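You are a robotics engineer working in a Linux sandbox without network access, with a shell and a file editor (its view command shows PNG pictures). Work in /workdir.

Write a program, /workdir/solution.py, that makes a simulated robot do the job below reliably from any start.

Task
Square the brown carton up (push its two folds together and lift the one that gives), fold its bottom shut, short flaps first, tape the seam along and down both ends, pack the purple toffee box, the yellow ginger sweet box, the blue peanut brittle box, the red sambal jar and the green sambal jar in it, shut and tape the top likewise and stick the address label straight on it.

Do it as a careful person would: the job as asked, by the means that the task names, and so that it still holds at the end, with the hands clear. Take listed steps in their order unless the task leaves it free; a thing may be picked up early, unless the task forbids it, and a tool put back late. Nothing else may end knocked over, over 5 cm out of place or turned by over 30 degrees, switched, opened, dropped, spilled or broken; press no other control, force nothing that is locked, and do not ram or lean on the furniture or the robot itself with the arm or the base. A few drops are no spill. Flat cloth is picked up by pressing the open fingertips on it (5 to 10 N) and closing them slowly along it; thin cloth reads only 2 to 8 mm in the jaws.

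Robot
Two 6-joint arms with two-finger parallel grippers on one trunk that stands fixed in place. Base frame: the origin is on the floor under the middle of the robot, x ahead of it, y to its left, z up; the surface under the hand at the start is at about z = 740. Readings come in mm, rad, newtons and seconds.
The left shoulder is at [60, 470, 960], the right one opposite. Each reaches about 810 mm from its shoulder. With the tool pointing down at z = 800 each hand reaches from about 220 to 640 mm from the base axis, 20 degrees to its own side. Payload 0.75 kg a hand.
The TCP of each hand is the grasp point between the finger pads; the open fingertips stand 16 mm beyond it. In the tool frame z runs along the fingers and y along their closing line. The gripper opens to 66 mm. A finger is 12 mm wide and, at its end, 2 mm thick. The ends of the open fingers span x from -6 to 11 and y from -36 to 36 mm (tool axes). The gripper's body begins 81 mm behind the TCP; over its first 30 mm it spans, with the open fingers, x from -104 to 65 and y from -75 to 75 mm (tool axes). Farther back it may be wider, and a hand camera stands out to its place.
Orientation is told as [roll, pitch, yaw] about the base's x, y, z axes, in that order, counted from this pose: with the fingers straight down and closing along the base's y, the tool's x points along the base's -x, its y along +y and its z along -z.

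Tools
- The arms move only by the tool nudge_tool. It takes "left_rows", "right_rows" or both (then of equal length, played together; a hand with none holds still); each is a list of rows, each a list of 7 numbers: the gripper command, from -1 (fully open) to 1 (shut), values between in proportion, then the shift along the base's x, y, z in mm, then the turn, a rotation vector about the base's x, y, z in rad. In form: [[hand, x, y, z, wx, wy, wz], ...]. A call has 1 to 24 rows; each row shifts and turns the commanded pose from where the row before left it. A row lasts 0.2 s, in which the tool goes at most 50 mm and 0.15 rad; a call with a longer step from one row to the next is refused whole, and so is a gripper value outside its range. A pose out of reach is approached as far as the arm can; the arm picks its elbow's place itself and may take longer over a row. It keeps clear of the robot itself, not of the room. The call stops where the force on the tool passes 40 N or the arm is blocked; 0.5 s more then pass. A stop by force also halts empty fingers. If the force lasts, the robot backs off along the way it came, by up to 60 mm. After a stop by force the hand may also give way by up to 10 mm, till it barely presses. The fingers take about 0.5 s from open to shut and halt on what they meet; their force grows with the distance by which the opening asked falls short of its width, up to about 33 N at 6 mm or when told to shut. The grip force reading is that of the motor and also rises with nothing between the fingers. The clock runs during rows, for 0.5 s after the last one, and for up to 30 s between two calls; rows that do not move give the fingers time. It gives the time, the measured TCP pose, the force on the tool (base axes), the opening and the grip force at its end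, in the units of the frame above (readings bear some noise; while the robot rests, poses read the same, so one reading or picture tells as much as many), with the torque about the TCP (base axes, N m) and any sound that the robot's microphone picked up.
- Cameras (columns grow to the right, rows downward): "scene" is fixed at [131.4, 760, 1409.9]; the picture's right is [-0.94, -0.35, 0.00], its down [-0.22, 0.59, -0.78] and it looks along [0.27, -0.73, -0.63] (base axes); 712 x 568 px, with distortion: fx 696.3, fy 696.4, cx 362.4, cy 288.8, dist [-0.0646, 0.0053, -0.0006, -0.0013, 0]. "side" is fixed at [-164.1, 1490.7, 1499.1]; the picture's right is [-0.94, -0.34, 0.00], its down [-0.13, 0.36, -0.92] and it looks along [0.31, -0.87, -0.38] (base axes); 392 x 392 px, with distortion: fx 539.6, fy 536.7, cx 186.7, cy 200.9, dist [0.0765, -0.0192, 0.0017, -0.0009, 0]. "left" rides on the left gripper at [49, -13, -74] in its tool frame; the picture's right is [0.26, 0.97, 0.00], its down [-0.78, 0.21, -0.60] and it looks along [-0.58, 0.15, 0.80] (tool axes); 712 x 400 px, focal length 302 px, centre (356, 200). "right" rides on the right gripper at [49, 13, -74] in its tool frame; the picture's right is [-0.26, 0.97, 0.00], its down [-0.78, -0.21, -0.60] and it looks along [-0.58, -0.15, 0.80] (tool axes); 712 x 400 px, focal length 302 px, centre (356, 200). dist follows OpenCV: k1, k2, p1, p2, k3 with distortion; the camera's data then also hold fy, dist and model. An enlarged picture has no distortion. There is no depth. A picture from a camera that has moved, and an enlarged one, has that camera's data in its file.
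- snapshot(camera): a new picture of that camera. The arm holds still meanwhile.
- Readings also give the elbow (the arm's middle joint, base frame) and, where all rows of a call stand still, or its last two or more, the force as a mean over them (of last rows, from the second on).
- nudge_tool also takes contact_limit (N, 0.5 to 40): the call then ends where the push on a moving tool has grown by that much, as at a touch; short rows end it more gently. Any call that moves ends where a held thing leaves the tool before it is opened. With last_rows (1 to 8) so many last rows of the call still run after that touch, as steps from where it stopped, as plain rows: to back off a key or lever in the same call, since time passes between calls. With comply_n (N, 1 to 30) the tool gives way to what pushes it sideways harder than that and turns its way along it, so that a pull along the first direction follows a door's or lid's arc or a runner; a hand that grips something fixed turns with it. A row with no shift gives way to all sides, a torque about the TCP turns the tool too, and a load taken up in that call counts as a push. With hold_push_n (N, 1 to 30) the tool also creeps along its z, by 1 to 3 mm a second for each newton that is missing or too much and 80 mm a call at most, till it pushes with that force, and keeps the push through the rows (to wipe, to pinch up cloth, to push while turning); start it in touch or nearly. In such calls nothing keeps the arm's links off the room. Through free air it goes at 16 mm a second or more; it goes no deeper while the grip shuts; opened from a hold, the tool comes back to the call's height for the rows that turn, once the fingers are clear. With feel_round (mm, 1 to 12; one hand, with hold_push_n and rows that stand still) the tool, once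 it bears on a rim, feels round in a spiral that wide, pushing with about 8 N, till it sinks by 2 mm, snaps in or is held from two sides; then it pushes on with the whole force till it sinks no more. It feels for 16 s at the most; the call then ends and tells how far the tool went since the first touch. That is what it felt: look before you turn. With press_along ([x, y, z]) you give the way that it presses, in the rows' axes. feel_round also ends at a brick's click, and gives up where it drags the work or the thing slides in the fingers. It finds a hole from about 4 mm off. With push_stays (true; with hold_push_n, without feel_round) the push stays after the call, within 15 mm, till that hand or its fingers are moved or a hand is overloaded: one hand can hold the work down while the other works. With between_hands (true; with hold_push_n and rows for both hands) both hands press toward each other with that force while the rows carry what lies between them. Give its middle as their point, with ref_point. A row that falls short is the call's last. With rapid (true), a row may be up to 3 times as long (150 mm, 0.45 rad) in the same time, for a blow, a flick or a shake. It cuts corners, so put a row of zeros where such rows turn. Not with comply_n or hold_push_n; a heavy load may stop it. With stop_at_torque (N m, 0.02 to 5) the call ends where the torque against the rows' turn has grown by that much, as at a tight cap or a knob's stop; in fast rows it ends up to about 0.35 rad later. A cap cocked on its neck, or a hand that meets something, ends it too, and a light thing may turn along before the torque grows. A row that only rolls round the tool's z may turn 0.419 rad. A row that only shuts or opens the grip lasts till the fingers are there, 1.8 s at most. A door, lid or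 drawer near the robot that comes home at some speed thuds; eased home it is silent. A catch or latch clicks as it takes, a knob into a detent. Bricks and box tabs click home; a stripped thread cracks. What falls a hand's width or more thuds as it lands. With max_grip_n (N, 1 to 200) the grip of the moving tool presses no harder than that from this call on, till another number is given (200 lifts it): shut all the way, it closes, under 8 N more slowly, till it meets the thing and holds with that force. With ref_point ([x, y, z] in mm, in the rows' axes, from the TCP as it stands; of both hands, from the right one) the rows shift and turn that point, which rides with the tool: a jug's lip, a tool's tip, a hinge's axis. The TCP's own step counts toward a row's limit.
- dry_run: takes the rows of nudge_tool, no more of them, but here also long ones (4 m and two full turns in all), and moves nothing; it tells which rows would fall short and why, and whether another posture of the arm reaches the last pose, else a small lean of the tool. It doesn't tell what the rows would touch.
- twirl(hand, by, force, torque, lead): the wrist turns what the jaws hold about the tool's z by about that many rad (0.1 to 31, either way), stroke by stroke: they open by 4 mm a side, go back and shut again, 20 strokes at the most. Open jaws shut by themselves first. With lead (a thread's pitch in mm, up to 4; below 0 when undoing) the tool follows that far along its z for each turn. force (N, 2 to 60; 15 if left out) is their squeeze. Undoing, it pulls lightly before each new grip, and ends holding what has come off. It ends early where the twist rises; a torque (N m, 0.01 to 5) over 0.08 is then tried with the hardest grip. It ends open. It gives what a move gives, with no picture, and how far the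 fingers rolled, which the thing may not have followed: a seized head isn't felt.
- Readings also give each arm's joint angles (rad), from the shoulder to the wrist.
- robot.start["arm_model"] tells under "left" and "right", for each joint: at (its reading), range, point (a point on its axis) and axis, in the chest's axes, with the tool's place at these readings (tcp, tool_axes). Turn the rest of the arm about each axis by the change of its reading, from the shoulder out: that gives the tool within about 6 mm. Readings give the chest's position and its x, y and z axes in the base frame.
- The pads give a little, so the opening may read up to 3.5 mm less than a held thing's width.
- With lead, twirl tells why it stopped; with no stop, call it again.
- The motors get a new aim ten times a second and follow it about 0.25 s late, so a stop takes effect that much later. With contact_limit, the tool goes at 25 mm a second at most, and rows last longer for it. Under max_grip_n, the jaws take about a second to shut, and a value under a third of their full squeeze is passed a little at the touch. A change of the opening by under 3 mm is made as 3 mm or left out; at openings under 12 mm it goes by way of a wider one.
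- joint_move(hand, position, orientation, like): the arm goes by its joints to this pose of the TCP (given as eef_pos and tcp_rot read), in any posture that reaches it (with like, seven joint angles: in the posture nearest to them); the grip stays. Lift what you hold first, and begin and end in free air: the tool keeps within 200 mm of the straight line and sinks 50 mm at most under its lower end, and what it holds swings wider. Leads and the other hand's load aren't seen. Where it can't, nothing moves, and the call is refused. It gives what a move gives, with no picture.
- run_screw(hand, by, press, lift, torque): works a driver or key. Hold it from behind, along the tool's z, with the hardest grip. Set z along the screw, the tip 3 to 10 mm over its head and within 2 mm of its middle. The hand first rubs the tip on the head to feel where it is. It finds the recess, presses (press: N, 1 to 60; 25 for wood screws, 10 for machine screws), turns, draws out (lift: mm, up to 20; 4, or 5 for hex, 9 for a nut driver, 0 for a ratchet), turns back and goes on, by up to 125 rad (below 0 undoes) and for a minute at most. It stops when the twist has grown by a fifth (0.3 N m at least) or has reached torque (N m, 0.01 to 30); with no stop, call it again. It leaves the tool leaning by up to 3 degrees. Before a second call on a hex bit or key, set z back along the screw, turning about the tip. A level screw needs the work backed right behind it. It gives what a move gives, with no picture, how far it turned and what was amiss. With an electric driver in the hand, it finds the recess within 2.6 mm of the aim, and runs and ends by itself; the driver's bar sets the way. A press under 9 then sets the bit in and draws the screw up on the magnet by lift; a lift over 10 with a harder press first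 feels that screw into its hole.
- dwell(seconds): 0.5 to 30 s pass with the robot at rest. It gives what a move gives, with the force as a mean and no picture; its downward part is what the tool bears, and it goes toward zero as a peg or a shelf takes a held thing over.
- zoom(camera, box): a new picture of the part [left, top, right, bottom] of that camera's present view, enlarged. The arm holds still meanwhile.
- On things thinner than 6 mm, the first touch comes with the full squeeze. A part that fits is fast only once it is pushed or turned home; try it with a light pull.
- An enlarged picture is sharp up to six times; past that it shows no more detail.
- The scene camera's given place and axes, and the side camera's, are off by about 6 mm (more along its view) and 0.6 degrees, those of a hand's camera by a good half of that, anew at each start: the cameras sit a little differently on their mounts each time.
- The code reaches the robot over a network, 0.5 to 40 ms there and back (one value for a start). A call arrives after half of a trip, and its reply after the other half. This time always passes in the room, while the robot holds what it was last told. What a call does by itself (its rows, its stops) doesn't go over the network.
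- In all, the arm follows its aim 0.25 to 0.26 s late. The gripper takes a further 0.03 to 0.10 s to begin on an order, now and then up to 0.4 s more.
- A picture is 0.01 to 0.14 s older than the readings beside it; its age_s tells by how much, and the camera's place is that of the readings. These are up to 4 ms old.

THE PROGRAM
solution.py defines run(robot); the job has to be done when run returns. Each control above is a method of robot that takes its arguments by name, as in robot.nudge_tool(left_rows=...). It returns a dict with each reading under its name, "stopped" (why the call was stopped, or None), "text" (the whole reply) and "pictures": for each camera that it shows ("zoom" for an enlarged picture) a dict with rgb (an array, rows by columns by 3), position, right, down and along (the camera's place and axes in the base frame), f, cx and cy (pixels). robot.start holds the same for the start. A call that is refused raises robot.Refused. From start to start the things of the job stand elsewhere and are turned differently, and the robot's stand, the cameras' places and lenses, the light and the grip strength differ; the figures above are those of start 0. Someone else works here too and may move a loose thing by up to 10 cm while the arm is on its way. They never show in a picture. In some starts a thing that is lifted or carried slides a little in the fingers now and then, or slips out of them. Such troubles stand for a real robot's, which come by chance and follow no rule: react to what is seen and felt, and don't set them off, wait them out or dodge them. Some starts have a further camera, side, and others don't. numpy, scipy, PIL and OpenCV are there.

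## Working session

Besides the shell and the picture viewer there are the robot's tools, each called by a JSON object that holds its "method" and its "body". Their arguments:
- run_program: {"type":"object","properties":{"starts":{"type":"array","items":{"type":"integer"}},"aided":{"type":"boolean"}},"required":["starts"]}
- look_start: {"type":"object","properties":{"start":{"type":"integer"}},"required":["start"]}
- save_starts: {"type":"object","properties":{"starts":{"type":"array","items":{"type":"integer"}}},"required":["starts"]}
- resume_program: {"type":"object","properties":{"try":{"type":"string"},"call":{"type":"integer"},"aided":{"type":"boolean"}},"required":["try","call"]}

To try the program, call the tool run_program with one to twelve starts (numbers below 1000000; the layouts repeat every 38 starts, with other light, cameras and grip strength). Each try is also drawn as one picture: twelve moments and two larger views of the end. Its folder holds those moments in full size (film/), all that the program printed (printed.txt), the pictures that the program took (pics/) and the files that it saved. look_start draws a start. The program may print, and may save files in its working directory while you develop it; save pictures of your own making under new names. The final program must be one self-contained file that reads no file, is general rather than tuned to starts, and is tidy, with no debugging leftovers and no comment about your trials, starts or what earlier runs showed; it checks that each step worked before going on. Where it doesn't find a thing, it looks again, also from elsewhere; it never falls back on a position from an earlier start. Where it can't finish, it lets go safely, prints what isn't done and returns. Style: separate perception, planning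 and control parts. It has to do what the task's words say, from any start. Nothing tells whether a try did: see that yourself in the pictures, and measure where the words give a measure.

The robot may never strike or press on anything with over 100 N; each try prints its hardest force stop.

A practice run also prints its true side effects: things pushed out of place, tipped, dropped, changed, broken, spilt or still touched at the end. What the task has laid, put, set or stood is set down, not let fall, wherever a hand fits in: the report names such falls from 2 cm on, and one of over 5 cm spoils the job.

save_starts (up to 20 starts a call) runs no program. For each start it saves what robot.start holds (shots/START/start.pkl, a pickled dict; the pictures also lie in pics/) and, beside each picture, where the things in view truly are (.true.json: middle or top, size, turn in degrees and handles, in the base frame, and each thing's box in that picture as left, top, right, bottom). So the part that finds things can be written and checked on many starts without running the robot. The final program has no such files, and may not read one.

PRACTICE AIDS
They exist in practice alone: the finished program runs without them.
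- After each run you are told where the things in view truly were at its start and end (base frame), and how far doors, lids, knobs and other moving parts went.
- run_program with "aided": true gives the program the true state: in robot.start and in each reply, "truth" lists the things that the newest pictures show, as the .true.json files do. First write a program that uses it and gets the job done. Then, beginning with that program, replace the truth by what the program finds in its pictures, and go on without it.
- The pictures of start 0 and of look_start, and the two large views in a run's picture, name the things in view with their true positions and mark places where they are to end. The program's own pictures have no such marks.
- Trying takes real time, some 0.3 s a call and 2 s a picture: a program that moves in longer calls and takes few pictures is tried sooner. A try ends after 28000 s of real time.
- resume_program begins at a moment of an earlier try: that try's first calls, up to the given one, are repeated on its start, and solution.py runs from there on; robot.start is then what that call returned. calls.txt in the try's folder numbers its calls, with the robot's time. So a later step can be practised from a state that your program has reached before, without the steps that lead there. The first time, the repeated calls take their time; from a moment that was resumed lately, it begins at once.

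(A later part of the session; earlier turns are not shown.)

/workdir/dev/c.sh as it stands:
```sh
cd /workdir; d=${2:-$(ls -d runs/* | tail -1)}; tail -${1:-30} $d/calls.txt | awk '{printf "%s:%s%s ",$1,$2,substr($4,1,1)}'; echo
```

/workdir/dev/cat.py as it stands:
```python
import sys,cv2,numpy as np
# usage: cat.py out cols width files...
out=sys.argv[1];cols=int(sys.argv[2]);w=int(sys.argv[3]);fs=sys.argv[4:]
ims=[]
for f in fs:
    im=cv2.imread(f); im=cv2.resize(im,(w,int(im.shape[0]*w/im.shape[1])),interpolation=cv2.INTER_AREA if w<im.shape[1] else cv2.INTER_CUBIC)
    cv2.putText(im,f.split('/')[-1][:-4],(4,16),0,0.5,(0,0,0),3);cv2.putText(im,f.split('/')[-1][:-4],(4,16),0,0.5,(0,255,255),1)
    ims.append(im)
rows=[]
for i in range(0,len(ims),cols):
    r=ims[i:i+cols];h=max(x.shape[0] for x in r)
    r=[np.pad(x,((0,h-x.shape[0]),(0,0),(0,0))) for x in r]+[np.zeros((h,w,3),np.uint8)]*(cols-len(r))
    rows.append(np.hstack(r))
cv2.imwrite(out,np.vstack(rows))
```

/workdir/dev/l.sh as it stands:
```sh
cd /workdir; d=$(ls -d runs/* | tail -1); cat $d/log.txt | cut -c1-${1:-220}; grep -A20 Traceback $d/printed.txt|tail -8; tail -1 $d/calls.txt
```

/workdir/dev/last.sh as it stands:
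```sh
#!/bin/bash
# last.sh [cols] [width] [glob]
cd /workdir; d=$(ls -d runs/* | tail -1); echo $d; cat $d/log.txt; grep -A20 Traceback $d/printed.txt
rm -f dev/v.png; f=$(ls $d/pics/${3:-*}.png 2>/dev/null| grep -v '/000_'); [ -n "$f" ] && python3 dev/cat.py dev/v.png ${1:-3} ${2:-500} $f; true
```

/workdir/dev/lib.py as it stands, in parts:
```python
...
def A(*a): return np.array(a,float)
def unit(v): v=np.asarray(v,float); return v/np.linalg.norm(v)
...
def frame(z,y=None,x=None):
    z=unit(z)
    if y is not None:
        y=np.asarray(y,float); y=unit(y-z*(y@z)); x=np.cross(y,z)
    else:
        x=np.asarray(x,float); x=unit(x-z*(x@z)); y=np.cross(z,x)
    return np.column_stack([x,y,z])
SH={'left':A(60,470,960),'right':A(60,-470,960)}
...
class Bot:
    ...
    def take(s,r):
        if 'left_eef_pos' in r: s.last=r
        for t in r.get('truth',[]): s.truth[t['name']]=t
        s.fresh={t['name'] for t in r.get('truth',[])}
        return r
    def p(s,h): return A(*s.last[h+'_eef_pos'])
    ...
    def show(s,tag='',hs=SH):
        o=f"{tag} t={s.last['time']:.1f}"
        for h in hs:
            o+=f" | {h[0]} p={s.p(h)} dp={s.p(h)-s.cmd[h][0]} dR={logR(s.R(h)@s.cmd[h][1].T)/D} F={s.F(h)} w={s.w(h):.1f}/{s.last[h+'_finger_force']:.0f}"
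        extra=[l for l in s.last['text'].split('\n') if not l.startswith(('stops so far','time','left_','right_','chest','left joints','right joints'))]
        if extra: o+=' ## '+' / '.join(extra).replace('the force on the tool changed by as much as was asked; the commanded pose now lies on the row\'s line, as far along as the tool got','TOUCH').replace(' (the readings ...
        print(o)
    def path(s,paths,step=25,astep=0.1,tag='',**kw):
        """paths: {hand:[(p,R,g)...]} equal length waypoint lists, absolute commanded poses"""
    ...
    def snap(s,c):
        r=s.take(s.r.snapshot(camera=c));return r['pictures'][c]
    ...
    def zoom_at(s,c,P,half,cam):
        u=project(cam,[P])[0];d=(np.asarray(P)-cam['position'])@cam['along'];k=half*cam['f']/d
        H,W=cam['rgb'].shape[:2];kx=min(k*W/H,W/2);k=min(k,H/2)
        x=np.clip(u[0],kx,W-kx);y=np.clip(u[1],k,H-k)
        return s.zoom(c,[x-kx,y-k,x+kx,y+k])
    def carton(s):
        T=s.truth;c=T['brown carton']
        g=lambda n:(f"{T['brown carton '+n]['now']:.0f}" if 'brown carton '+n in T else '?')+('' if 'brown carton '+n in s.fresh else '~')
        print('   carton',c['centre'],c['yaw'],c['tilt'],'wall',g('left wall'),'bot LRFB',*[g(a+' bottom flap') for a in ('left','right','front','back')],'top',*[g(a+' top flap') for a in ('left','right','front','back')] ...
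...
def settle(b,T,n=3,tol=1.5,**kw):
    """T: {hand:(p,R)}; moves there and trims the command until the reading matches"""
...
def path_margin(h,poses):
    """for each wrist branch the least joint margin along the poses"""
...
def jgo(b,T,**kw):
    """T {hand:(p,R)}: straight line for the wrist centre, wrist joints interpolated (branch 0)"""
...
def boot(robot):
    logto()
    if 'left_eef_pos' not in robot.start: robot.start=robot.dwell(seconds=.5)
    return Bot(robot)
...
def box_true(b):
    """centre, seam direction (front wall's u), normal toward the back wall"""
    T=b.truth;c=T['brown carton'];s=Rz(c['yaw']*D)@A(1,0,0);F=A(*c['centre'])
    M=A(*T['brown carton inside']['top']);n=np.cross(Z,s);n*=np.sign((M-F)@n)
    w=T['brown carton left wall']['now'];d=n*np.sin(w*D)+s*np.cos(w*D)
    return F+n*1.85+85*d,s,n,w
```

{"method": "resume_program", "body": {"try": "033_start3", "call": 62, "aided": true}}

```text
start 3: the program ran to its end; ended at 133 s after 22 calls; force stops 0; side effects: none; picture: runs/035_start3/film.png
truly, at the start (base frame, mm): brown carton middle [414.0, -7.0, 742.0], turned -85.0 degrees; purple toffee box middle [335.0, 192.0, 756.0], turned -92.0 degrees; brown carton inside top [370.0, -11.0, 828.0], turned -85.0 degrees; yellow ginger sweet box middle [447.0, 317.0, 755.0], turned -151.0 degrees; blue peanut brittle box middle [524.0, 213.0, 757.0], turned 12.0 degrees; red sambal jar middle [260.0, 163.0, 770.0], turned -19.0 degrees; green sambal jar middle [258.0, 315.0, 770.0], turned 127.0 degrees; address label middle [623.0, -304.0, 815.0], turned -113.0 degrees; brown carton front bottom flap middle [321.0, -16.0, 742.0], turned to 0.0 degrees (shut 90.0, open 0.0); brown carton left bottom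 flap middle [321.0, 20.0, 749.0], turned to 0.0 degrees (shut 90.0, open 0.0); brown carton back bottom flap middle [337.0, -185.0, 752.0], turned to 0.0 degrees (shut 90.0, open 0.0); brown carton left wall middle [411.0, 28.0, 749.0], turned to 2.0 degrees (shut 90.0, open 0.0); brown carton back wall middle [430.0, -176.0, 752.0], turned to 178.0 degrees (shut 90.0, open 0.0); brown carton right bottom flap middle [344.0, -219.0, 745.0], turned to -0.0 degrees (shut 90.0, open 0.0); brown carton right wall middle [433.0, -211.0, 745.0], turned to 2.0 degrees (shut 90.0, open 0.0); brown carton front top flap middle [507.0, 2.0, 742.0], turned to 0.0 degrees (shut 90.0, open 0.0)
truly, at the end (base frame, mm): brown carton middle [303.0, -122.0, 876.0], turned -43.0 degrees; purple toffee box middle [324.0, 254.0, 756.0], turned -82.0 degrees; brown carton inside top [363.0, -59.0, 921.0], turned -43.0 degrees; yellow ginger sweet box middle [447.0, 317.0, 755.0], turned -151.0 degrees; blue peanut brittle box middle [529.0, 245.0, 757.0], turned 3.0 degrees; red sambal jar middle [236.0, 169.0, 770.0], turned -17.0 degrees; green sambal jar middle [258.0, 315.0, 770.0], turned 127.0 degrees; address label middle [623.0, -304.0, 815.0], turned -113.0 degrees; brown carton left bottom flap middle [300.0, 0.0, 947.0], turned to 56.2 degrees (shut 90.0, open 0.0); brown carton right bottom flap middle [424.0, -115.0, 942.0], turned to 64.9 degrees (shut 90.0, open 0.0); brown carton front bottom flap middle [303.0, -123.0, 970.0], turned to -1.2 degrees (shut 90.0, open 0.0); brown carton back bottom flap middle [424.0, 5.0, 970.0], turned to -1.5 degrees (shut 90.0, open 0.0); brown carton right wall middle [452.0, -142.0, 876.0], turned to 89.6 degrees (shut 90.0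, open 0.0); brown carton left wall middle [274.0, 25.0, 876.0], turned to 89.6 degrees (shut 90.0, open 0.0); brown carton back wall middle [423.0, 4.0, 876.0], turned to 90.4 degrees (shut 90.0, open 0.0); brown carton right top flap middle [452.0, -142.0, 787.0], turned to 0.0 degrees (shut 90.0, open 0.0)
truly, parts that move: brown carton front bottom flap turns from 90 (shut) to 0 (open) degrees: 0 at the start, -3.1 to 0.5 on the way, -1.2 at the end; brown carton left bottom flap turns from 90 (shut) to 0 (open) degrees: 0 at the start, 0 to 99.9 on the way, 56.2 at the end; brown carton back bottom flap turns from 90 (shut) to 0 (open) degrees: 0 at the start, -4.3 to 0 on the way, -1.5 at the end; brown carton left wall turns from 90 (shut) to 0 (open) degrees: 2 at the start, 2 to 89.6 on the way, 89.6 at the end; brown carton back wall turns from 90 (shut) to 0 (open) degrees: 178 at the start, 90.4 to 178 on the way, 90.4 at the end; brown carton right bottom flap turns from 90 (shut) to 0 (open) degrees: -0 at the start, -0 to 110.5 on the way, 64.9 at the end; brown carton right wall turns from 90 (shut) to 0 (open) degrees: 2 at the start, 2 to 89.6 on the way, 89.6 at the end; brown carton front top flap turns from 90 (shut) to 0 (open) degrees: 0 at the start, -0.4 to 0.9 on the way, 0.2 at the end
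```

```bash
cd /workdir; bash dev/l.sh; bash dev/c.sh 8
```

```text
   carton [306.0, -122.0, 876.0] -41.0 90 wall 88~ bot LRFB 79 89 -2 -2 top 1 0 ?~ 2
   carton [305.0, -122.0, 876.0] -41.0 90 wall 88~ bot LRFB 87 102 -2 -2 top 1 0 ?~ 1
up   carton [305.0, -122.0, 876.0] -41.0 90 wall 88 bot LRFB 43 51 -1 -2 top 1 0 -0~ 1~
dn   carton [304.0, -124.0, 876.0] -41.0 90 wall 88~ bot LRFB 88 110 -1 -2 top 1~ 0 0 0
up   carton [305.0, -123.0, 876.0] -42.0 90 wall 89 bot LRFB 45 55 -1 -2 top 1 0 0~ 1~
dn   carton [305.0, -124.0, 876.0] -42.0 90 wall 89~ bot LRFB 88 108 -1 -2 top 1 0 0~ 1
up   carton [305.0, -123.0, 876.0] -42.0 90 wall 89 bot LRFB 54 64 -1 -1 top 1 0 1~ 1~
   carton [305.0, -123.0, 876.0] -42.0 90 wall 89 bot LRFB 54 64 -1 -1 top 1 0 1~ 1~
dn   carton [305.0, -124.0, 876.0] -42.0 90 wall 89~ bot LRFB 89 110 -1 -1 top 1~ 0 1 1
   carton [305.0, -123.0, 876.0] -42.0 90 wall 89~ bot LRFB 100 108 -3 -1 top 1 0 1~ 1
 t=131.1 | l p=[323.4 -33.1 934.5] dp=[-0.2 -5.  10.8] dR=[-0.4 -0.9 -0.9] F=[-1.7 -1.1 14.3] w=32.3/0 | r p=[403.4 -92.2 933.1] dp=[-7.   6.2 12.8] dR=[ 0.2 -0.6  0.7] F=[ 3.3  1.4 21.2] w=31.7/0
up   carton [303.0, -122.0, 876.0] -43.0 90 wall 90 bot LRFB 56 65 -1 -2 top 1 0 0~ 1~
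84 132.6 s snapshot
77:128.8d 78:128.8s 79:130.3n 80:130.3s 81:131.1n 82:131.1s 83:132.6n 84:132.6s 
```

```bash
cd /workdir; cat > solution.py <<'E'
import sys;sys.path.insert(0,'/workdir/dev')
from lib import *
def run(robot):
    b=boot(robot);cam=b.snap('scene');b.carton()
    M,s,n,w=box_true(b);sd={'left':1,'right':-1}
    def fp(h,a,lo=None):
        o=n*sd[h];H=M+o*85+Z*50.5+s*(-15 if h=='left' else 25)
        r=np.interp(a,(30,90),(66,54)) 
        if lo is None: lo=np.interp(a,(0,45,90),(0,25,20) if h=='left' else (10,35,40))
        ls=-28 if h=='left' else 15
        z=-unit(Z+o*np.tan(lo*D)+s*np.tan(ls*D))
        R=frame(z,y=n*(1 if h=='left' else 1));sg=np.sign(R[:,1]@o)
        t=H+r*(Z*np.cos(a*D)-o*np.sin(a*D))+3.7*(o*np.cos(a*D)+Z*np.sin(a*D))
        return t-R@A(2,(33 if h=='left' else 16)*sg,16),R
    b.g={'left':-1,'right':0.03}
    for h in SH: print(path_margin(h,[fp(h,a) for a in range(-10,100,10)]))
    P={h:fp(h,-10) for h in SH}
    b.path({'right':[(b.p('right')+Z*30-n*30,None)],'left':[(b.p('left')+Z*30,None)]})
    jgo(b,{h:(P[h][0]+Z*45,P[h][1]) for h in SH})
    settle(b,P,n=1)
    a0=-10
    for a1 in (15,35,60,80,100):
        b.path({h:[fp(h,a) for a in np.linspace(a0,a1,int(abs(a1-a0)/7)+1)[1:]] for h in SH});a0=a1
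        b.zoom_at('scene',M+Z*50,200,cam);b.carton()
    b.path({'left':[fp('left',100,l) for l in (14,7,0)]});b.zoom_at('scene',M+Z*50,200,cam);b.carton()
E
```

```text
(no output)
```

{"method": "resume_program", "body": {"try": "035_start3", "call": 83, "aided": true}}

```text
start 3: the program ran to its end; ended at 146 s after 17 calls; force stops 0; side effects: paket is still touched; paket left bottom is still touched; paket front bottom is still touched; picture: runs/036_start3/film.png
truly, at the start (base frame, mm): brown carton middle [414.0, -7.0, 742.0], turned -85.0 degrees; purple toffee box middle [335.0, 192.0, 756.0], turned -92.0 degrees; brown carton inside top [370.0, -11.0, 828.0], turned -85.0 degrees; yellow ginger sweet box middle [447.0, 317.0, 755.0], turned -151.0 degrees; blue peanut brittle box middle [524.0, 213.0, 757.0], turned 12.0 degrees; red sambal jar middle [260.0, 163.0, 770.0], turned -19.0 degrees; green sambal jar middle [258.0, 315.0, 770.0], turned 127.0 degrees; address label middle [623.0, -304.0, 815.0], turned -113.0 degrees; brown carton front bottom flap middle [321.0, -16.0, 742.0], turned to 0.0 degrees (shut 90.0, open 0.0); brown carton left bottom flap middle [321.0, 20.0, 749.0], turned to 0.0 degrees (shut 90.0, open 0.0); brown carton back bottom flap middle [337.0, -185.0, 752.0], turned to 0.0 degrees (shut 90.0, open 0.0); brown carton left wall middle [411.0, 28.0, 749.0], turned to 2.0 degrees (shut 90.0, open 0.0); brown carton back wall middle [430.0, -176.0, 752.0], turned to 178.0 degrees (shut 90.0, open 0.0); brown carton right bottom flap middle [344.0, -219.0, 745.0], turned to -0.0 degrees (shut 90.0, open 0.0); brown carton right wall middle [433.0, -211.0, 745.0], turned to 2.0 degrees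 (shut 90.0, open 0.0); brown carton front top flap middle [507.0, 2.0, 742.0], turned to 0.0 degrees (shut 90.0, open 0.0)
truly, at the end (base frame, mm): brown carton middle [343.0, -77.0, 876.0], turned -36.0 degrees; purple toffee box middle [324.0, 254.0, 756.0], turned -82.0 degrees; brown carton inside top [390.0, -12.0, 931.0], turned -36.0 degrees; yellow ginger sweet box middle [447.0, 317.0, 755.0], turned -151.0 degrees; blue peanut brittle box middle [529.0, 245.0, 757.0], turned 3.0 degrees; red sambal jar middle [236.0, 169.0, 770.0], turned -17.0 degrees; green sambal jar middle [258.0, 315.0, 770.0], turned 127.0 degrees; address label middle [623.0, -304.0, 815.0], turned -113.0 degrees; brown carton front bottom flap middle [331.0, -92.0, 967.0], turned to -10.8 degrees (shut 90.0, open 0.0); brown carton left bottom flap middle [321.0, 36.0, 954.0], turned to 61.0 degrees (shut 90.0, open 0.0); brown carton right bottom flap middle [455.0, -62.0, 951.0], turned to 65.3 degrees (shut 90.0, open 0.0); brown carton back bottom flap middle [437.0, 53.0, 990.0], turned to 0.7 degrees (shut 90.0, open 0.0); brown carton left wall middle [295.0, 65.0, 886.0], turned to 90.2 degrees (shut 90.0, open 0.0); brown carton right wall middle [492.0, -79.0, 886.0], turned to 90.2 degrees (shut 90.0, open 0.0); brown carton back wall middle [444.0, 63.0, 897.0], turned to 89.8 degrees (shut 90.0, open 0.0); brown carton front top flap middle [348.0, -70.0, 783.0], turned to -3.4 degrees (shut 90.0, open 0.0)
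truly, parts that move: brown carton front bottom flap turns from 90 (shut) to 0 (open) degrees: 0 at the start, -11.8 to 1.1 on the way, -10.8 at the end; brown carton left bottom flap turns from 90 (shut) to 0 (open) degrees: 0 at the start, 0 to 99.9 on the way, 61 at the end; brown carton back bottom flap turns from 90 (shut) to 0 (open) degrees: 0 at the start, -1.5 to 0.9 on the way, 0.7 at the end; brown carton left wall turns from 90 (shut) to 0 (open) degrees: 2 at the start, 2 to 90.2 on the way, 90.2 at the end; brown carton back wall turns from 90 (shut) to 0 (open) degrees: 178 at the start, 89.8 to 178 on the way, 89.8 at the end; brown carton right bottom flap turns from 90 (shut) to 0 (open) degrees: -0 at the start, -0 to 110.5 on the way, 65.3 at the end; brown carton right wall turns from 90 (shut) to 0 (open) degrees: 2 at the start, 2 to 90.2 on the way, 90.2 at the end; brown carton front top flap turns from 90 (shut) to 0 (open) degrees: 0 at the start, -4.6 to 0.2 on the way, -3.4 at the end
```

```bash
cd /workdir; bash dev/last.sh 3 380 '*zoom' | cut -c1-260; bash dev/c.sh 18
```

```text
runs/036_start3
   carton [303.0, -122.0, 876.0] -43.0 90 wall 90 bot LRFB 56 65 -1 -2 top ?~ 0 ?~ ?~
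[(np.float64(0.74), array([ 1. ,  0.4,  1.2, -0.1,  1. ,  0.3])), (np.float64(-0.46), array([ 1. ,  0.4,  1.2,  3. , -1. , -2.9]))]
[(np.float64(0.94), array([0.8, 0.1, 1.6, 0.3, 1.2, 1.5])), (np.float64(0.19), array([ 0.8,  0.1,  1.6, -2.9, -1.2, -1.7]))]
 t=133.7 | r p=[ 400.  -125.1 1039.5] dp=[ 4.   4.1 -6.4] dR=[-0.4  0.4 -0. ] F=[4.2 2.5 0.7] w=32.0/0 | l p=[ 310.6  -14.8 1041.1] dp=[ 0.  -0.9  2.5] dR=[-0.1 -0.1  0.2] F=[ 0.1  1.9 -2.1] w=65.3/0
 t=137.7 | l p=[ 388.7    2.  1063.8] dp=[-4.6 -2.3 12.9] dR=[ 0.1  3.5 -1. ] F=[-2.   2.2 -1. ] w=65.3/0 | r p=[ 331.  -142.4 1051.5] dp=[ 4.5  1.8 -1.7] dR=[-0.5  2.2 -0.5] F=[2.3 2.  1.3] w=32.0/0
 t=138.6 | l p=[ 390.1   -0.4 1030.9] dp=[-3.2 -4.7 25. ] dR=[-0.8  2.7 -1.7] F=[-1.2 -0.1  8.5] w=65.3/0 | r p=[ 329.9 -143.9 1012.3] dp=[3.4 0.3 4.1] dR=[-0.2  1.5 -0.3] F=[2.4 0.4 0.7] w=32.0/0
 t=139.3 | l p=[ 396.1    3.7 1029.6] dp=[ 0.  -4.9 46.2] dR=[-2.6  1.  -2.4] F=[-3.6  2.  17.7] w=65.3/0 | r p=[ 326.9 -143.8 1003.7] dp=[ 3.4  0.6 -0.7] dR=[-0.4  2.3 -0.4] F=[1.4 2.7 0.2] w=32.0/0
 t=140.7 | l p=[ 374.4  -13.9 1028.6] dp=[ 0.5 -0.3 18.7] dR=[-0.   2.8 -1. ] F=[-0.7 -0.6  1.3] w=65.3/0 | r p=[ 347.3 -124.6 1008.4] dp=[ 2.8  0.9 -1.7] dR=[-0.6  2.2 -0.1] F=[2.2 1.2 0.5] w=32.0/0
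   carton [315.0, -108.0, 876.0] -41.0 90 wall 88 bot LRFB 56 65 1 1 top ?~ 0~ -1 ?~
 t=141.7 | l p=[ 358.9  -26.8 1018.5] dp=[-1.8 -2.5 13.5] dR=[ 0.3  2.9 -1.3] F=[ 1.4 -1.4  1.2] w=65.3/0 | r p=[ 360.2 -114.3 1000.3] dp=[ 4.  -0.8 -2. ] dR=[-0.6  2.5  0.1] F=[2.4 1.1 0.3] w=32.0/0
   carton [329.0, -95.0, 876.0] -40.0 90 wall 88 bot LRFB 56 65 1 1 top ?~ 0~ -1 ?~
 t=142.9 | l p=[ 350.4  -34.1 1003.8] dp=[-0.1  0.1 19.6] dR=[-0.4  2.8 -1.7] F=[ 0.1 -0.3  1.4] w=65.3/0 | r p=[ 367.5 -104.   987.5] dp=[2.2 0.  6.7] dR=[0.3 1.2 0.6] F=[0.  0.  1.8] w=32.3/0
   carton [337.0, -82.0, 876.0] -39.0 90 wall 88 bot LRFB 56 65 1 1 top ?~ 0~ -1 ?~
 t=143.8 | l p=[352.8 -35.9 986.2] dp=[ 5.7  2.5 22.6] dR=[-0.6  2.5 -1.2] F=[0.9 0.4 2.9] w=65.3/0 | r p=[ 371.6 -101.1  975.8] dp=[ 3.9  0.4 14.8] dR=[0.7 0.5 0.6] F=[-1.  -2.5  6.8] w=33.3/4
   carton [343.0, -75.0, 876.0] -40.0 90 wall 88 bot LRFB 56 65 -7 1 top ?~ 0~ -5 ?~
 t=144.8 | l p=[351.8 -37.  965.6] dp=[ 4.3  1.3 21.5] dR=[-0.4  2.6 -1. ] F=[ 0.3 -0.6  2. ] w=65.3/0 | r p=[ 371.4 -101.   957.3] dp=[ 4.4  1.3 15.3] dR=[1.  0.2 0.6] F=[-0.3 -0.9  8.1] w=33.7/4
   carton [344.0, -75.0, 876.0] -42.0 88 wall 89 bot LRFB 59 65 -12 1 top ?~ 0~ -4 ?~
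 t=146.3 | l p=[352.1 -41.  954.2] dp=[ 5.9  5.1 18.4] dR=[-0.3  2.8 -0.9] F=[-0.3  4.2  2.9] w=65.0/0
   carton [343.0, -77.0, 876.0] -36.0 83 wall 90 bot LRFB 61 65 -11 1 top ?~ 0~ -3 ?~
83:132.6n 84:132.6s 85:133.7n 86:137.7n 87:138.6n 88:139.3n 89:140.7n 90:140.7z 91:141.7n 92:141.7z 93:142.9n 94:142.9z 95:143.8n 96:143.8z 97:144.8n 98:144.8z 99:146.3n 100:146.3z 
```

View /workdir/dev/v.png

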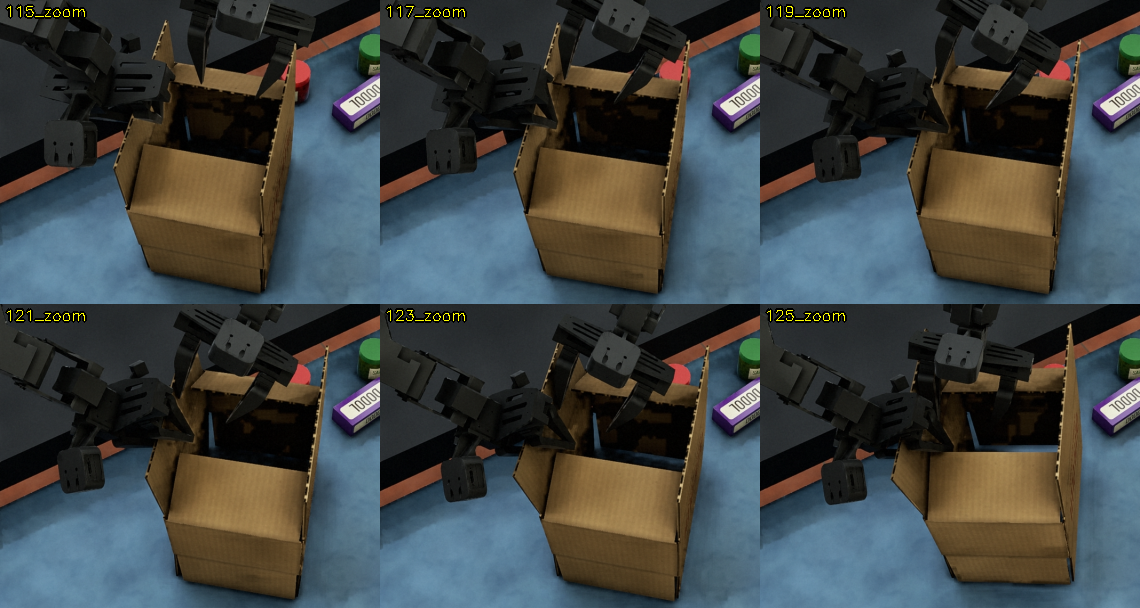

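```bash
cd /workdir; python3 - <<'E'
s=open('solution.py').read()
s=s.replace("P={h:fp(h,-10) for h in SH}","P={h:(fp(h,0)[0]+n*sd[h]*(33 if h=='left' else 16),fp(h,0)[1]) for h in SH}")
s=s.replace("settle(b,P,n=1)\n    a0=-10","settle(b,P,n=1);b.snap('left');b.snap('right')\n    a0=-7")
s=s.replace("(15,35,60,80,100)","(20,45,70,100)")
open('solution.py','w').write(s)
E
```

```text
(no output)
```

{"method": "resume_program", "body": {"try": "035_start3", "call": 83, "aided": true}}

```text
start 3: the program ran to its end; ended at 147 s after 17 calls; force stops 0; side effects: paket back bottom is still touched; paket front bottom is still touched; picture: runs/037_start3/film.png
truly, at the start (base frame, mm): brown carton middle [414.0, -7.0, 742.0], turned -85.0 degrees; purple toffee box middle [335.0, 192.0, 756.0], turned -92.0 degrees; brown carton inside top [370.0, -11.0, 828.0], turned -85.0 degrees; yellow ginger sweet box middle [447.0, 317.0, 755.0], turned -151.0 degrees; blue peanut brittle box middle [524.0, 213.0, 757.0], turned 12.0 degrees; red sambal jar middle [260.0, 163.0, 770.0], turned -19.0 degrees; green sambal jar middle [258.0, 315.0, 770.0], turned 127.0 degrees; address label middle [623.0, -304.0, 815.0], turned -113.0 degrees; brown carton front bottom flap middle [321.0, -16.0, 742.0], turned to 0.0 degrees (shut 90.0, open 0.0); brown carton left bottom flap middle [321.0, 20.0, 749.0], turned to 0.0 degrees (shut 90.0, open 0.0); brown carton back bottom flap middle [337.0, -185.0, 752.0], turned to 0.0 degrees (shut 90.0, open 0.0); brown carton left wall middle [411.0, 28.0, 749.0], turned to 2.0 degrees (shut 90.0, open 0.0); brown carton back wall middle [430.0, -176.0, 752.0], turned to 178.0 degrees (shut 90.0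, open 0.0); brown carton right bottom flap middle [344.0, -219.0, 745.0], turned to -0.0 degrees (shut 90.0, open 0.0); brown carton right wall middle [433.0, -211.0, 745.0], turned to 2.0 degrees (shut 90.0, open 0.0); brown carton front top flap middle [507.0, 2.0, 742.0], turned to 0.0 degrees (shut 90.0, open 0.0)
truly, at the end (base frame, mm): brown carton middle [344.0, -93.0, 877.0], turned -42.0 degrees; purple toffee box middle [324.0, 254.0, 756.0], turned -82.0 degrees; brown carton inside top [402.0, -29.0, 921.0], turned -42.0 degrees; yellow ginger sweet box middle [447.0, 317.0, 755.0], turned -151.0 degrees; blue peanut brittle box middle [529.0, 245.0, 757.0], turned 3.0 degrees; red sambal jar middle [236.0, 169.0, 770.0], turned -17.0 degrees; green sambal jar middle [258.0, 315.0, 770.0], turned 127.0 degrees; address label middle [623.0, -304.0, 815.0], turned -113.0 degrees; brown carton back bottom flap middle [463.0, 32.0, 970.0], turned to 2.3 degrees (shut 90.0, open 0.0); brown carton front bottom flap middle [345.0, -92.0, 970.0], turned to 2.1 degrees (shut 90.0, open 0.0); brown carton left bottom flap middle [340.0, 27.0, 947.0], turned to 56.1 degrees (shut 90.0, open 0.0); brown carton back wall middle [464.0, 33.0, 876.0], turned to 91.4 degrees (shut 90.0, open 0.0); brown carton right bottom flap middle [466.0, -85.0, 942.0], turned to 64.8 degrees (shut 90.0, open 0.0); brown carton left wall middle [314.0, 52.0, 877.0], turned to 88.6 degrees (shut 90.0, open 0.0); brown carton right wall middle [494.0, -112.0, 877.0], turned to 88.6 degrees (shut 90.0, open 0.0); brown carton back top flap middle [462.0, 32.0, 783.0], turned to 2.6 degrees (shut 90.0, open 0.0)
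truly, parts that move: brown carton front bottom flap turns from 90 (shut) to 0 (open) degrees: 0 at the start, -1.2 to 3.8 on the way, 2.1 at the end; brown carton left bottom flap turns from 90 (shut) to 0 (open) degrees: 0 at the start, 0 to 56.3 on the way, 56.1 at the end; brown carton back bottom flap turns from 90 (shut) to 0 (open) degrees: 0 at the start, -1.5 to 4.8 on the way, 2.3 at the end; brown carton left wall turns from 90 (shut) to 0 (open) degrees: 2 at the start, 2 to 89.6 on the way, 88.6 at the end; brown carton back wall turns from 90 (shut) to 0 (open) degrees: 178 at the start, 90.4 to 178 on the way, 91.4 at the end; brown carton right bottom flap turns from 90 (shut) to 0 (open) degrees: -0 at the start, -0 to 65 on the way, 64.8 at the end; brown carton right wall turns from 90 (shut) to 0 (open) degrees: 2 at the start, 2 to 89.6 on the way, 88.6 at the end; brown carton front top flap turns from 90 (shut) to 0 (open) degrees: 0 at the start, -18.3 to 0.2 on the way, -7.5 at the end
```

```bash
cd /workdir; bash dev/last.sh 4 360 '*[mt]' | cut -c1-200 | tail -12; bash dev/c.sh 14
```

```text
 t=138.6 | l p=[ 404.2   15.8 1020.1] dp=[-3.8 -4.3 12.5] dR=[ 0.1  3.6 -1.5] F=[ 1.2 -2.3  0. ] w=65.3/0 | r p=[ 327.7 -146.4 1015.1] dp=[4.3 1.1 5.3] dR=[-0.2  1.5 -0.4] F=[2.5 0.4 0.8] w=32.0/0
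 t=139.3 | l p=[ 411.8   22.  1002.1] dp=[ 0.4 -2.   5.8] dR=[ 0.8  4.  -1.2] F=[ 2.7 -4.6  0.3] w=65.3/0 | r p=[ 324.  -147.4 1004.9] dp=[ 4.5  1.1 -0.2] dR=[-0.4  2.3 -0.2] F=[1.4 2.7 0.2] w=32.0/0
 t=140.7 | l p=[ 400.7    6.7 1022. ] dp=[30.4 23.3 12.4] dR=[1.9 1.9 2.6] F=[5.9 8.8 1.3] w=66.0/1 | r p=[ 347.7 -126.7 1013. ] dp=[-0.  -4.5  3.9] dR=[-1.1  2.4  0.4] F=[-5.1 -9.1  7. ] w=34.0/5
   carton [315.0, -112.0, 876.0] -44.0 90 wall 90 bot LRFB 56 65 4 5 top ?~ 0~ -5 ?~
 t=141.9 | l p=[ 421.3   19.8 1021.1] dp=[65.  47.3 22.3] dR=[ 1.9 -0.5  5.3] F=[ 7.8 20.1 10.2] w=66.0/1 | r p=[ 361.5 -118.3 1008. ] dp=[ 1.4 -8.8 13.4] dR=[-0.3  1.6  0.4] F=[-12.7 -17.8  15.7] w=3
   carton [331.0, -97.0, 873.0] -46.0 90 wall 90 bot LRFB 56 65 4 5 top ?~ 0~ -18 ?~
 t=142.9 | l p=[ 427.7   22.6 1015.9] dp=[79.5 59.6 42. ] dR=[-0.1  0.4  5.4] F=[-0.9  1.5  0.2] w=65.7/0 | r p=[ 361.5 -115.3  995.3] dp=[ -5.6 -13.2  24.4] dR=[-2.4  3.2  1.3] F=[-1.  -0.1 -1.7] w=3
   carton [336.0, -97.0, 876.0] -44.0 90 wall 89 bot LRFB 56 65 2 3 top ?~ 0~ -4 ?~
 t=144.7 | l p=[439.9  26.4 995.7] dp=[92.4 64.7 51.6] dR=[-1.6 -2.9  8.2] F=[ 0.3  0.3 -0.4] w=65.7/0 | r p=[ 370.8 -110.2  991.3] dp=[ 3.8 -7.9 49.3] dR=[ 0.3  0.3 -0.2] F=[-0.9 -0.7  0.3] w=32.3/1 
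   carton [346.0, -90.0, 876.0] -43.0 90 wall 89 bot LRFB 56 65 3 3 top ?~ 0~ -8 ?~
 t=146.6 | l p=[440.7  20.2 973.8] dp=[94.5 66.3 38. ] dR=[-9.8  3.   1.9] F=[ 1.8 -1.7 -0.2] w=65.7/0 ## stopped in row 7 (left hand): the arm was blocked; the commanded pose is now the measured one
   carton [344.0, -93.0, 877.0] -42.0 90 wall 89 bot LRFB 56 65 2 2 top ?~ 0~ -8~ 3
87:138.6n 88:139.3n 89:139.3s 90:139.4s 91:140.7n 92:140.7z 93:141.9n 94:141.9z 95:142.9n 96:142.9z 97:144.7n 98:144.7z 99:146.6n 100:146.6z 
```

View /workdir/dev/v.png

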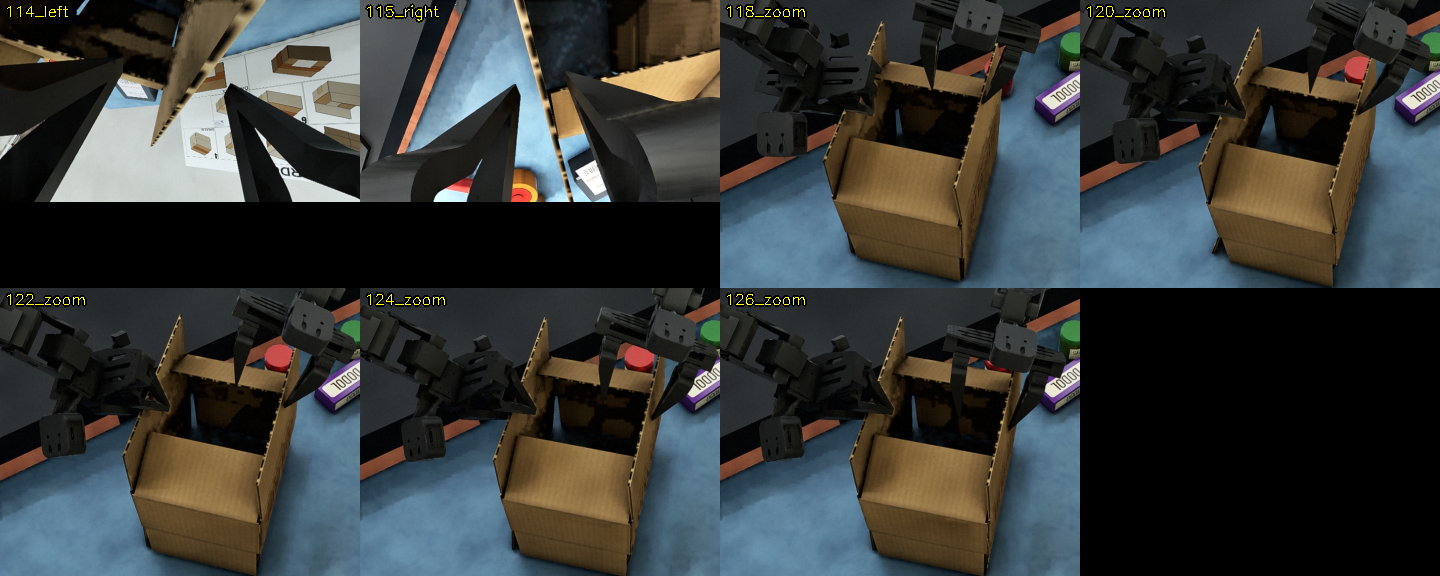

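```bash
cd /workdir; cat > solution.py <<'E'
import sys;sys.path.insert(0,'/workdir/dev')
from lib import *
def run(robot):
    b=boot(robot);cam=b.snap('scene')
    M,s,n,w=box_true(b);sd={'left':-1,'right':1}
    def fp(h,a,r=60):
        o=s*sd[h];H=M+o*120+Z*47;lean=np.interp(a,(60,100,150),(22,20,10))*D
        R=frame(-Z*np.cos(lean)-o*np.sin(lean),x=-o)
        t=H+r*(Z*np.cos(a*D)-o*np.sin(a*D))+3.7*(o*np.cos(a*D)+Z*np.sin(a*D))
        return t-R@A(np.interp(a,(60,100),(11,-6)),0,16),R
    b.g={h:1 for h in SH}
    b.path({h:[(b.p(h)+Z*20+s*sd[h]*15,None)] for h in SH})
    jgo(b,{h:(fp(h,45)[0]+Z*40,fp(h,45)[1]) for h in SH})
    settle(b,{h:fp(h,45) for h in SH},n=1);b.snap('left');b.snap('right')
    a0=45
    for a1 in (90,120,140,160,175,80):
        b.path({h:[fp(h,a) for a in np.linspace(a0,a1,int(abs(a1-a0)/7)+1)[1:]] for h in SH});a0=a1
        b.zoom_at('scene',M+Z*50,200,cam);b.carton()
        if a1==175: b.take(robot.dwell(seconds=25))
E
```

```text
(no output)
```

{"method": "resume_program", "body": {"try": "035_start3", "call": 83, "aided": true}}

```text
start 3: the program ran to its end; ended at 181 s after 21 calls; force stops 0; side effects: paket left bottom is still touched; picture: runs/038_start3/film.png
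truly, at the start (base frame, mm): brown carton middle [414.0, -7.0, 742.0], turned -85.0 degrees; purple toffee box middle [335.0, 192.0, 756.0], turned -92.0 degrees; brown carton inside top [370.0, -11.0, 828.0], turned -85.0 degrees; yellow ginger sweet box middle [447.0, 317.0, 755.0], turned -151.0 degrees; blue peanut brittle box middle [524.0, 213.0, 757.0], turned 12.0 degrees; red sambal jar middle [260.0, 163.0, 770.0], turned -19.0 degrees; green sambal jar middle [258.0, 315.0, 770.0], turned 127.0 degrees; address label middle [623.0, -304.0, 815.0], turned -113.0 degrees; brown carton front bottom flap middle [321.0, -16.0, 742.0], turned to 0.0 degrees (shut 90.0, open 0.0); brown carton left bottom flap middle [321.0, 20.0, 749.0], turned to 0.0 degrees (shut 90.0, open 0.0); brown carton back bottom flap middle [337.0, -185.0, 752.0], turned to 0.0 degrees (shut 90.0, open 0.0); brown carton left wall middle [411.0, 28.0, 749.0], turned to 2.0 degrees (shut 90.0, open 0.0); brown carton back wall middle [430.0, -176.0, 752.0], turned to 178.0 degrees (shut 90.0, open 0.0); brown carton right bottom flap middle [344.0, -219.0, 745.0], turned to -0.0 degrees (shut 90.0, open 0.0); brown carton right wall middle [433.0, -211.0, 745.0], turned to 2.0 degrees (shut 90.0, open 0.0); brown carton front top flap middle [507.0, 2.0, 742.0], turned to 0.0 degrees (shut 90.0, open 0.0)
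truly, at the end (base frame, mm): brown carton middle [299.0, -125.0, 876.0], turned -45.0 degrees; purple toffee box middle [324.0, 254.0, 756.0], turned -82.0 degrees; yellow ginger sweet box middle [447.0, 317.0, 755.0], turned -151.0 degrees; blue peanut brittle box middle [529.0, 245.0, 757.0], turned 3.0 degrees; red sambal jar middle [236.0, 169.0, 770.0], turned -17.0 degrees; green sambal jar middle [258.0, 315.0, 770.0], turned 127.0 degrees; address label middle [623.0, -304.0, 815.0], turned -113.0 degrees; brown carton left bottom flap middle [303.0, -9.0, 939.0], turned to 68.4 degrees (shut 90.0, open 0.0); brown carton right bottom flap middle [421.0, -121.0, 910.0], turned to 108.2 degrees (shut 90.0, open 0.0); brown carton right wall middle [449.0, -151.0, 876.0], turned to 87.6 degrees (shut 90.0, open 0.0); brown carton left wall middle [276.0, 20.0, 876.0], turned to 87.6 degrees (shut 90.0, open 0.0); brown carton front bottom flap middle [298.0, -125.0, 970.0], turned to -1.2 degrees (shut 90.0, open 0.0); brown carton back wall middle [426.0, -6.0, 876.0], turned to 92.4 degrees (shut 90.0, open 0.0); brown carton back bottom flap middle [426.0, -5.0, 970.0], turned to -1.5 degrees (shut 90.0, open 0.0); brown carton right top flap middle [449.0, -151.0, 787.0], turned to 0.0 degrees (shut 90.0, open 0.0); brown carton back top flap middle [425.0, -6.0, 783.0], turned to 1.0 degrees (shut 90.0, open 0.0)
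truly, parts that move: brown carton front bottom flap turns from 90 (shut) to 0 (open) degrees: 0 at the start, -1.2 to 5.3 on the way, -1.2 at the end; brown carton left bottom flap turns from 90 (shut) to 0 (open) degrees: 0 at the start, 0 to 89.1 on the way, 68.4 at the end; brown carton back bottom flap turns from 90 (shut) to 0 (open) degrees: 0 at the start, -1.5 to 0 on the way, -1.5 at the end; brown carton left wall turns from 90 (shut) to 0 (open) degrees: 2 at the start, 2 to 89.6 on the way, 87.6 at the end; brown carton back wall turns from 90 (shut) to 0 (open) degrees: 178 at the start, 90.4 to 178 on the way, 92.4 at the end; brown carton right bottom flap turns from 90 (shut) to 0 (open) degrees: -0 at the start, -0 to 151.2 on the way, 108.2 at the end; brown carton right wall turns from 90 (shut) to 0 (open) degrees: 2 at the start, 2 to 89.6 on the way, 87.6 at the end; brown carton front top flap turns from 90 (shut) to 0 (open) degrees: 0 at the start, 0 to 0 on the way, 0 at the end
```

```bash
cd /workdir; bash dev/last.sh 4 360 '*[mt]' | cut -c1-240 | tail -13; bash dev/c.sh 14
```

```text
 t=146.0 | l p=[290.3   5.2 975.1] dp=[-4.6 -4.3  9.1] dR=[ 3.2 -1.7  1.3] F=[ 2.4 -2.1 -0.8] w=0.0/20 | r p=[ 430.8 -125.   968.2] dp=[ -7.    2.1 -22.1] dR=[-0.7  3.5  0.8] F=[-0.1  0.5 -1.6] w=0.0/21
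 t=147.8 | l p=[306.5 -16.5 958.7] dp=[-9.4 -1.2 16.4] dR=[ 2.5 -1.8  0.7] F=[-2.9  3.6  1.1] w=0.0/21 | r p=[ 411.4 -107.3  932.8] dp=[ 2.  -4.8 -9.5] dR=[ 0.1  2.1 -0.4] F=[4.1 1.1 2.4] w=0.0/21
   carton [294.0, -116.0, 876.0] -43.0 90 wall 88 bot LRFB 73 107 -1 -2 top 1~ 0 ?~ ?~
 t=149.1 | l p=[307.7 -20.8 947.6] dp=[-7.5 -6.1 34.4] dR=[ 0.4 -3.1  0.5] F=[-1.6  3.8 11.9] w=0.0/21 | r p=[403.6 -99.5 910.7] dp=[-6.5  3.6 -2.5] dR=[1.1 2.  0.8] F=[0.4 1.4 2. ] w=0.0/20
   carton [293.0, -118.0, 876.0] -43.0 90 wall 88 bot LRFB 83 122 -1 -2 top 1~ 0 ?~ ?~
 t=150.3 | l p=[304.8 -19.3 944.2] dp=[ -2.2 -12.3  47.9] dR=[-2.2 -3.5  1.1] F=[ 0.  -1.2 18.6] w=0.0/20 | r p=[ 410.7 -106.4  895.3] dp=[-7.6  4.4 -1. ] dR=[1.1 1.8 0.9] F=[-1.5  1.5  1.9] w=0.0/20
   carton [293.0, -118.0, 876.0] -43.0 90 wall 88 bot LRFB 86 137 -0 -2 top 1~ 0 ?~ ?~
 t=151.2 | l p=[301.7 -11.7 942.5] dp=[  7.  -16.2  57.8] dR=[-3.9 -3.8  2.7] F=[  6.9 -10.9  24.6] w=0.0/20 | r p=[ 416.3 -110.6  885.1] dp=[-14.3  11.6   0.4] dR=[1.2 1.9 1.3] F=[-2.1  3.4  5.8] w=0.0/21
   carton [292.0, -116.0, 878.0] -43.0 90 wall 88 bot LRFB 88 149 2 -2 top 1~ 0 ?~ ?~
 t=152.2 | l p=[301.5  -1.4 941.2] dp=[ 17.8 -16.1  60.9] dR=[-5.  -3.9  4.7] F=[ 11.6 -14.2  26.5] w=0.0/21 | r p=[ 416.8 -110.2  884.2] dp=[-24.8  22.3   3.9] dR=[1.6 1.9 2.5] F=[-7.   4.1  9.6] w=0.0/20
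   carton [293.0, -115.0, 878.0] -43.0 90 wall 88 bot LRFB 89 150 5 -2 top 1~ 0 ?~ ?~
 t=180.8 | l p=[309.1 -14.2 960.1] dp=[-2.6 -2.8  9. ] dR=[ 3.  -1.6  0.8] F=[ 1.6 -3.7  0.4] w=0.0/20 | r p=[ 406.  -106.2  930.5] dp=[ -7.6   0.2 -20.6] dR=[-1.   3.1  0.5] F=[ 0.8  0.8 -1.9] w=0.0/20
   carton [299.0, -125.0, 876.0] -45.0 90 wall 88 bot LRFB 68 108 -1 -2 top 1~ 0 ?~ 1
91:146.0s 92:147.8n 93:147.8z 94:149.1n 95:149.1z 96:150.3n 97:150.3z 98:151.2n 99:151.2z 100:152.2n 101:152.2z 102:177.7d 103:180.8n 104:180.8z 
```

View /workdir/dev/v.png

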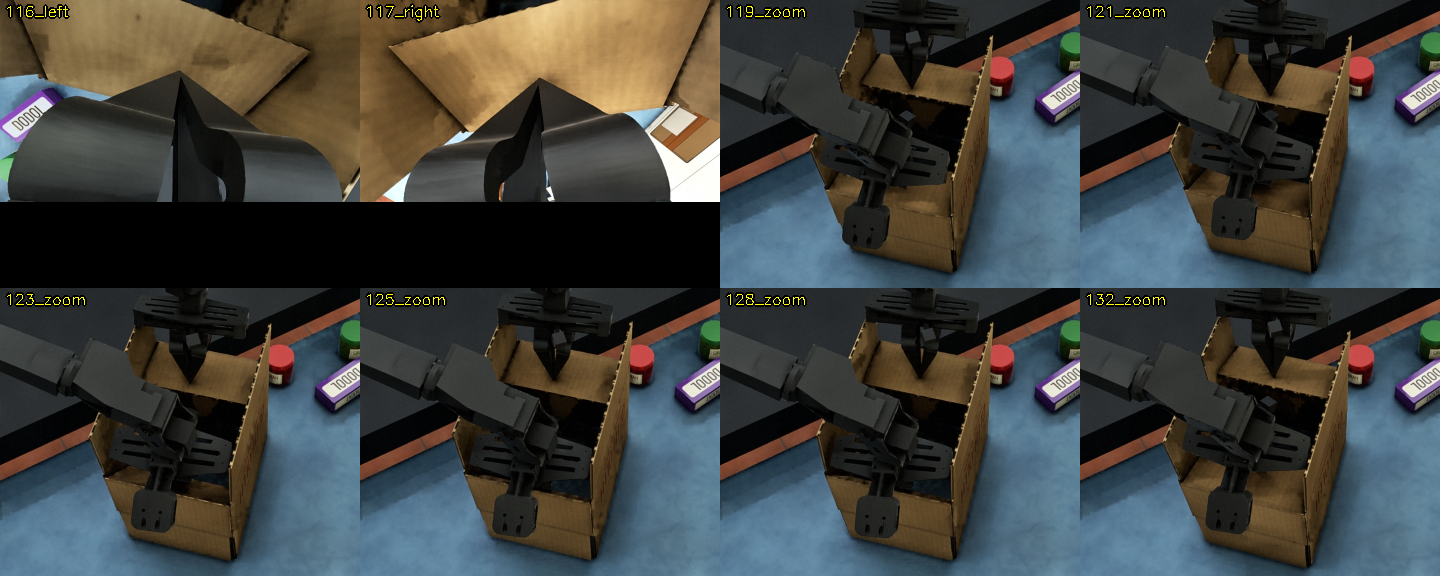

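```bash
cd /workdir; cat > solution.py <<'E'
import sys;sys.path.insert(0,'/workdir/dev')
from lib import *
def run(robot):
    b=boot(robot);cam=b.snap('scene');b.quiet=True
    M,s,n,w=box_true(b);sd={'left':-1,'right':1};off={'left':n*17,'right':0*n}
    def fp(h,a,r=60):
        o=s*sd[h];H=M+o*120+Z*47+off[h];lean=np.interp(a,(60,100,150),(22,20,10))*D
        R=frame(-Z*np.cos(lean)-o*np.sin(lean),x=-o)
        t=H+r*(Z*np.cos(a*D)-o*np.sin(a*D))+3.7*(o*np.cos(a*D)+Z*np.sin(a*D))
        return t-R@A(np.interp(a,(60,100),(11,-6)),0,16),R
    b.path({h:[fp(h,70)] for h in SH})
    b.path({h:[fp(h,a) for a in np.linspace(70,150 if h=='left' else 125,12)] for h in SH});b.show();b.zoom_at('scene',M+Z*50,200,cam);b.carton()
    b.path({h:[fp(h,a) for a in (120,90,60,40)]+[(fp(h,40)[0]+Z*40,None)] for h in SH});b.snap('scene');b.carton()
    M,s,n,w=box_true(b);sd={'left':1,'right':-1};b.quiet=False
    def fp(h,a,lo=None):
        o=n*sd[h];H=M+o*85+Z*50.5+s*(-15 if h=='left' else 25)+off[h]
        r=np.interp(a,(30,90),(66,54)) 
        if lo is None: lo=np.interp(a,(0,45,90),(0,25,20) if h=='left' else (10,35,40))
        ls=-28 if h=='left' else 15
        z=-unit(Z+o*np.tan(lo*D)+s*np.tan(ls*D))
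        R=frame(z,y=n*(1 if h=='left' else 1));sg=np.sign(R[:,1]@o)
        t=H+r*(Z*np.cos(a*D)-o*np.sin(a*D))+3.7*(o*np.cos(a*D)+Z*np.sin(a*D))
        return t-R@A(2,(33 if h=='left' else 16)*sg,16),R
    b.g={'left':-1,'right':0.03}
    P={h:(fp(h,0)[0]+n*sd[h]*16,fp(h,0)[1]) for h in SH}
    b.path({'right':[(b.p('right')+Z*30-n*30,None)],'left':[(b.p('left')+Z*30,None)]})
    jgo(b,{h:(P[h][0]+Z*45,P[h][1]) for h in SH})
    settle(b,P,n=1)
    a0=-7
    for a1 in (20,45,70,100):
        b.path({h:[fp(h,a+(a*.15 if h=='left' else 0)) for a in np.linspace(a0,a1,int(abs(a1-a0)/7)+1)[1:]] for h in SH});a0=a1
        b.zoom_at('scene',M+Z*50,200,cam);b.carton()
    b.path({'left':[fp('left',115,l) for l in (14,7,0)]});b.zoom_at('scene',M+Z*50,200,cam);b.carton()
E
```

```text
(no output)
```

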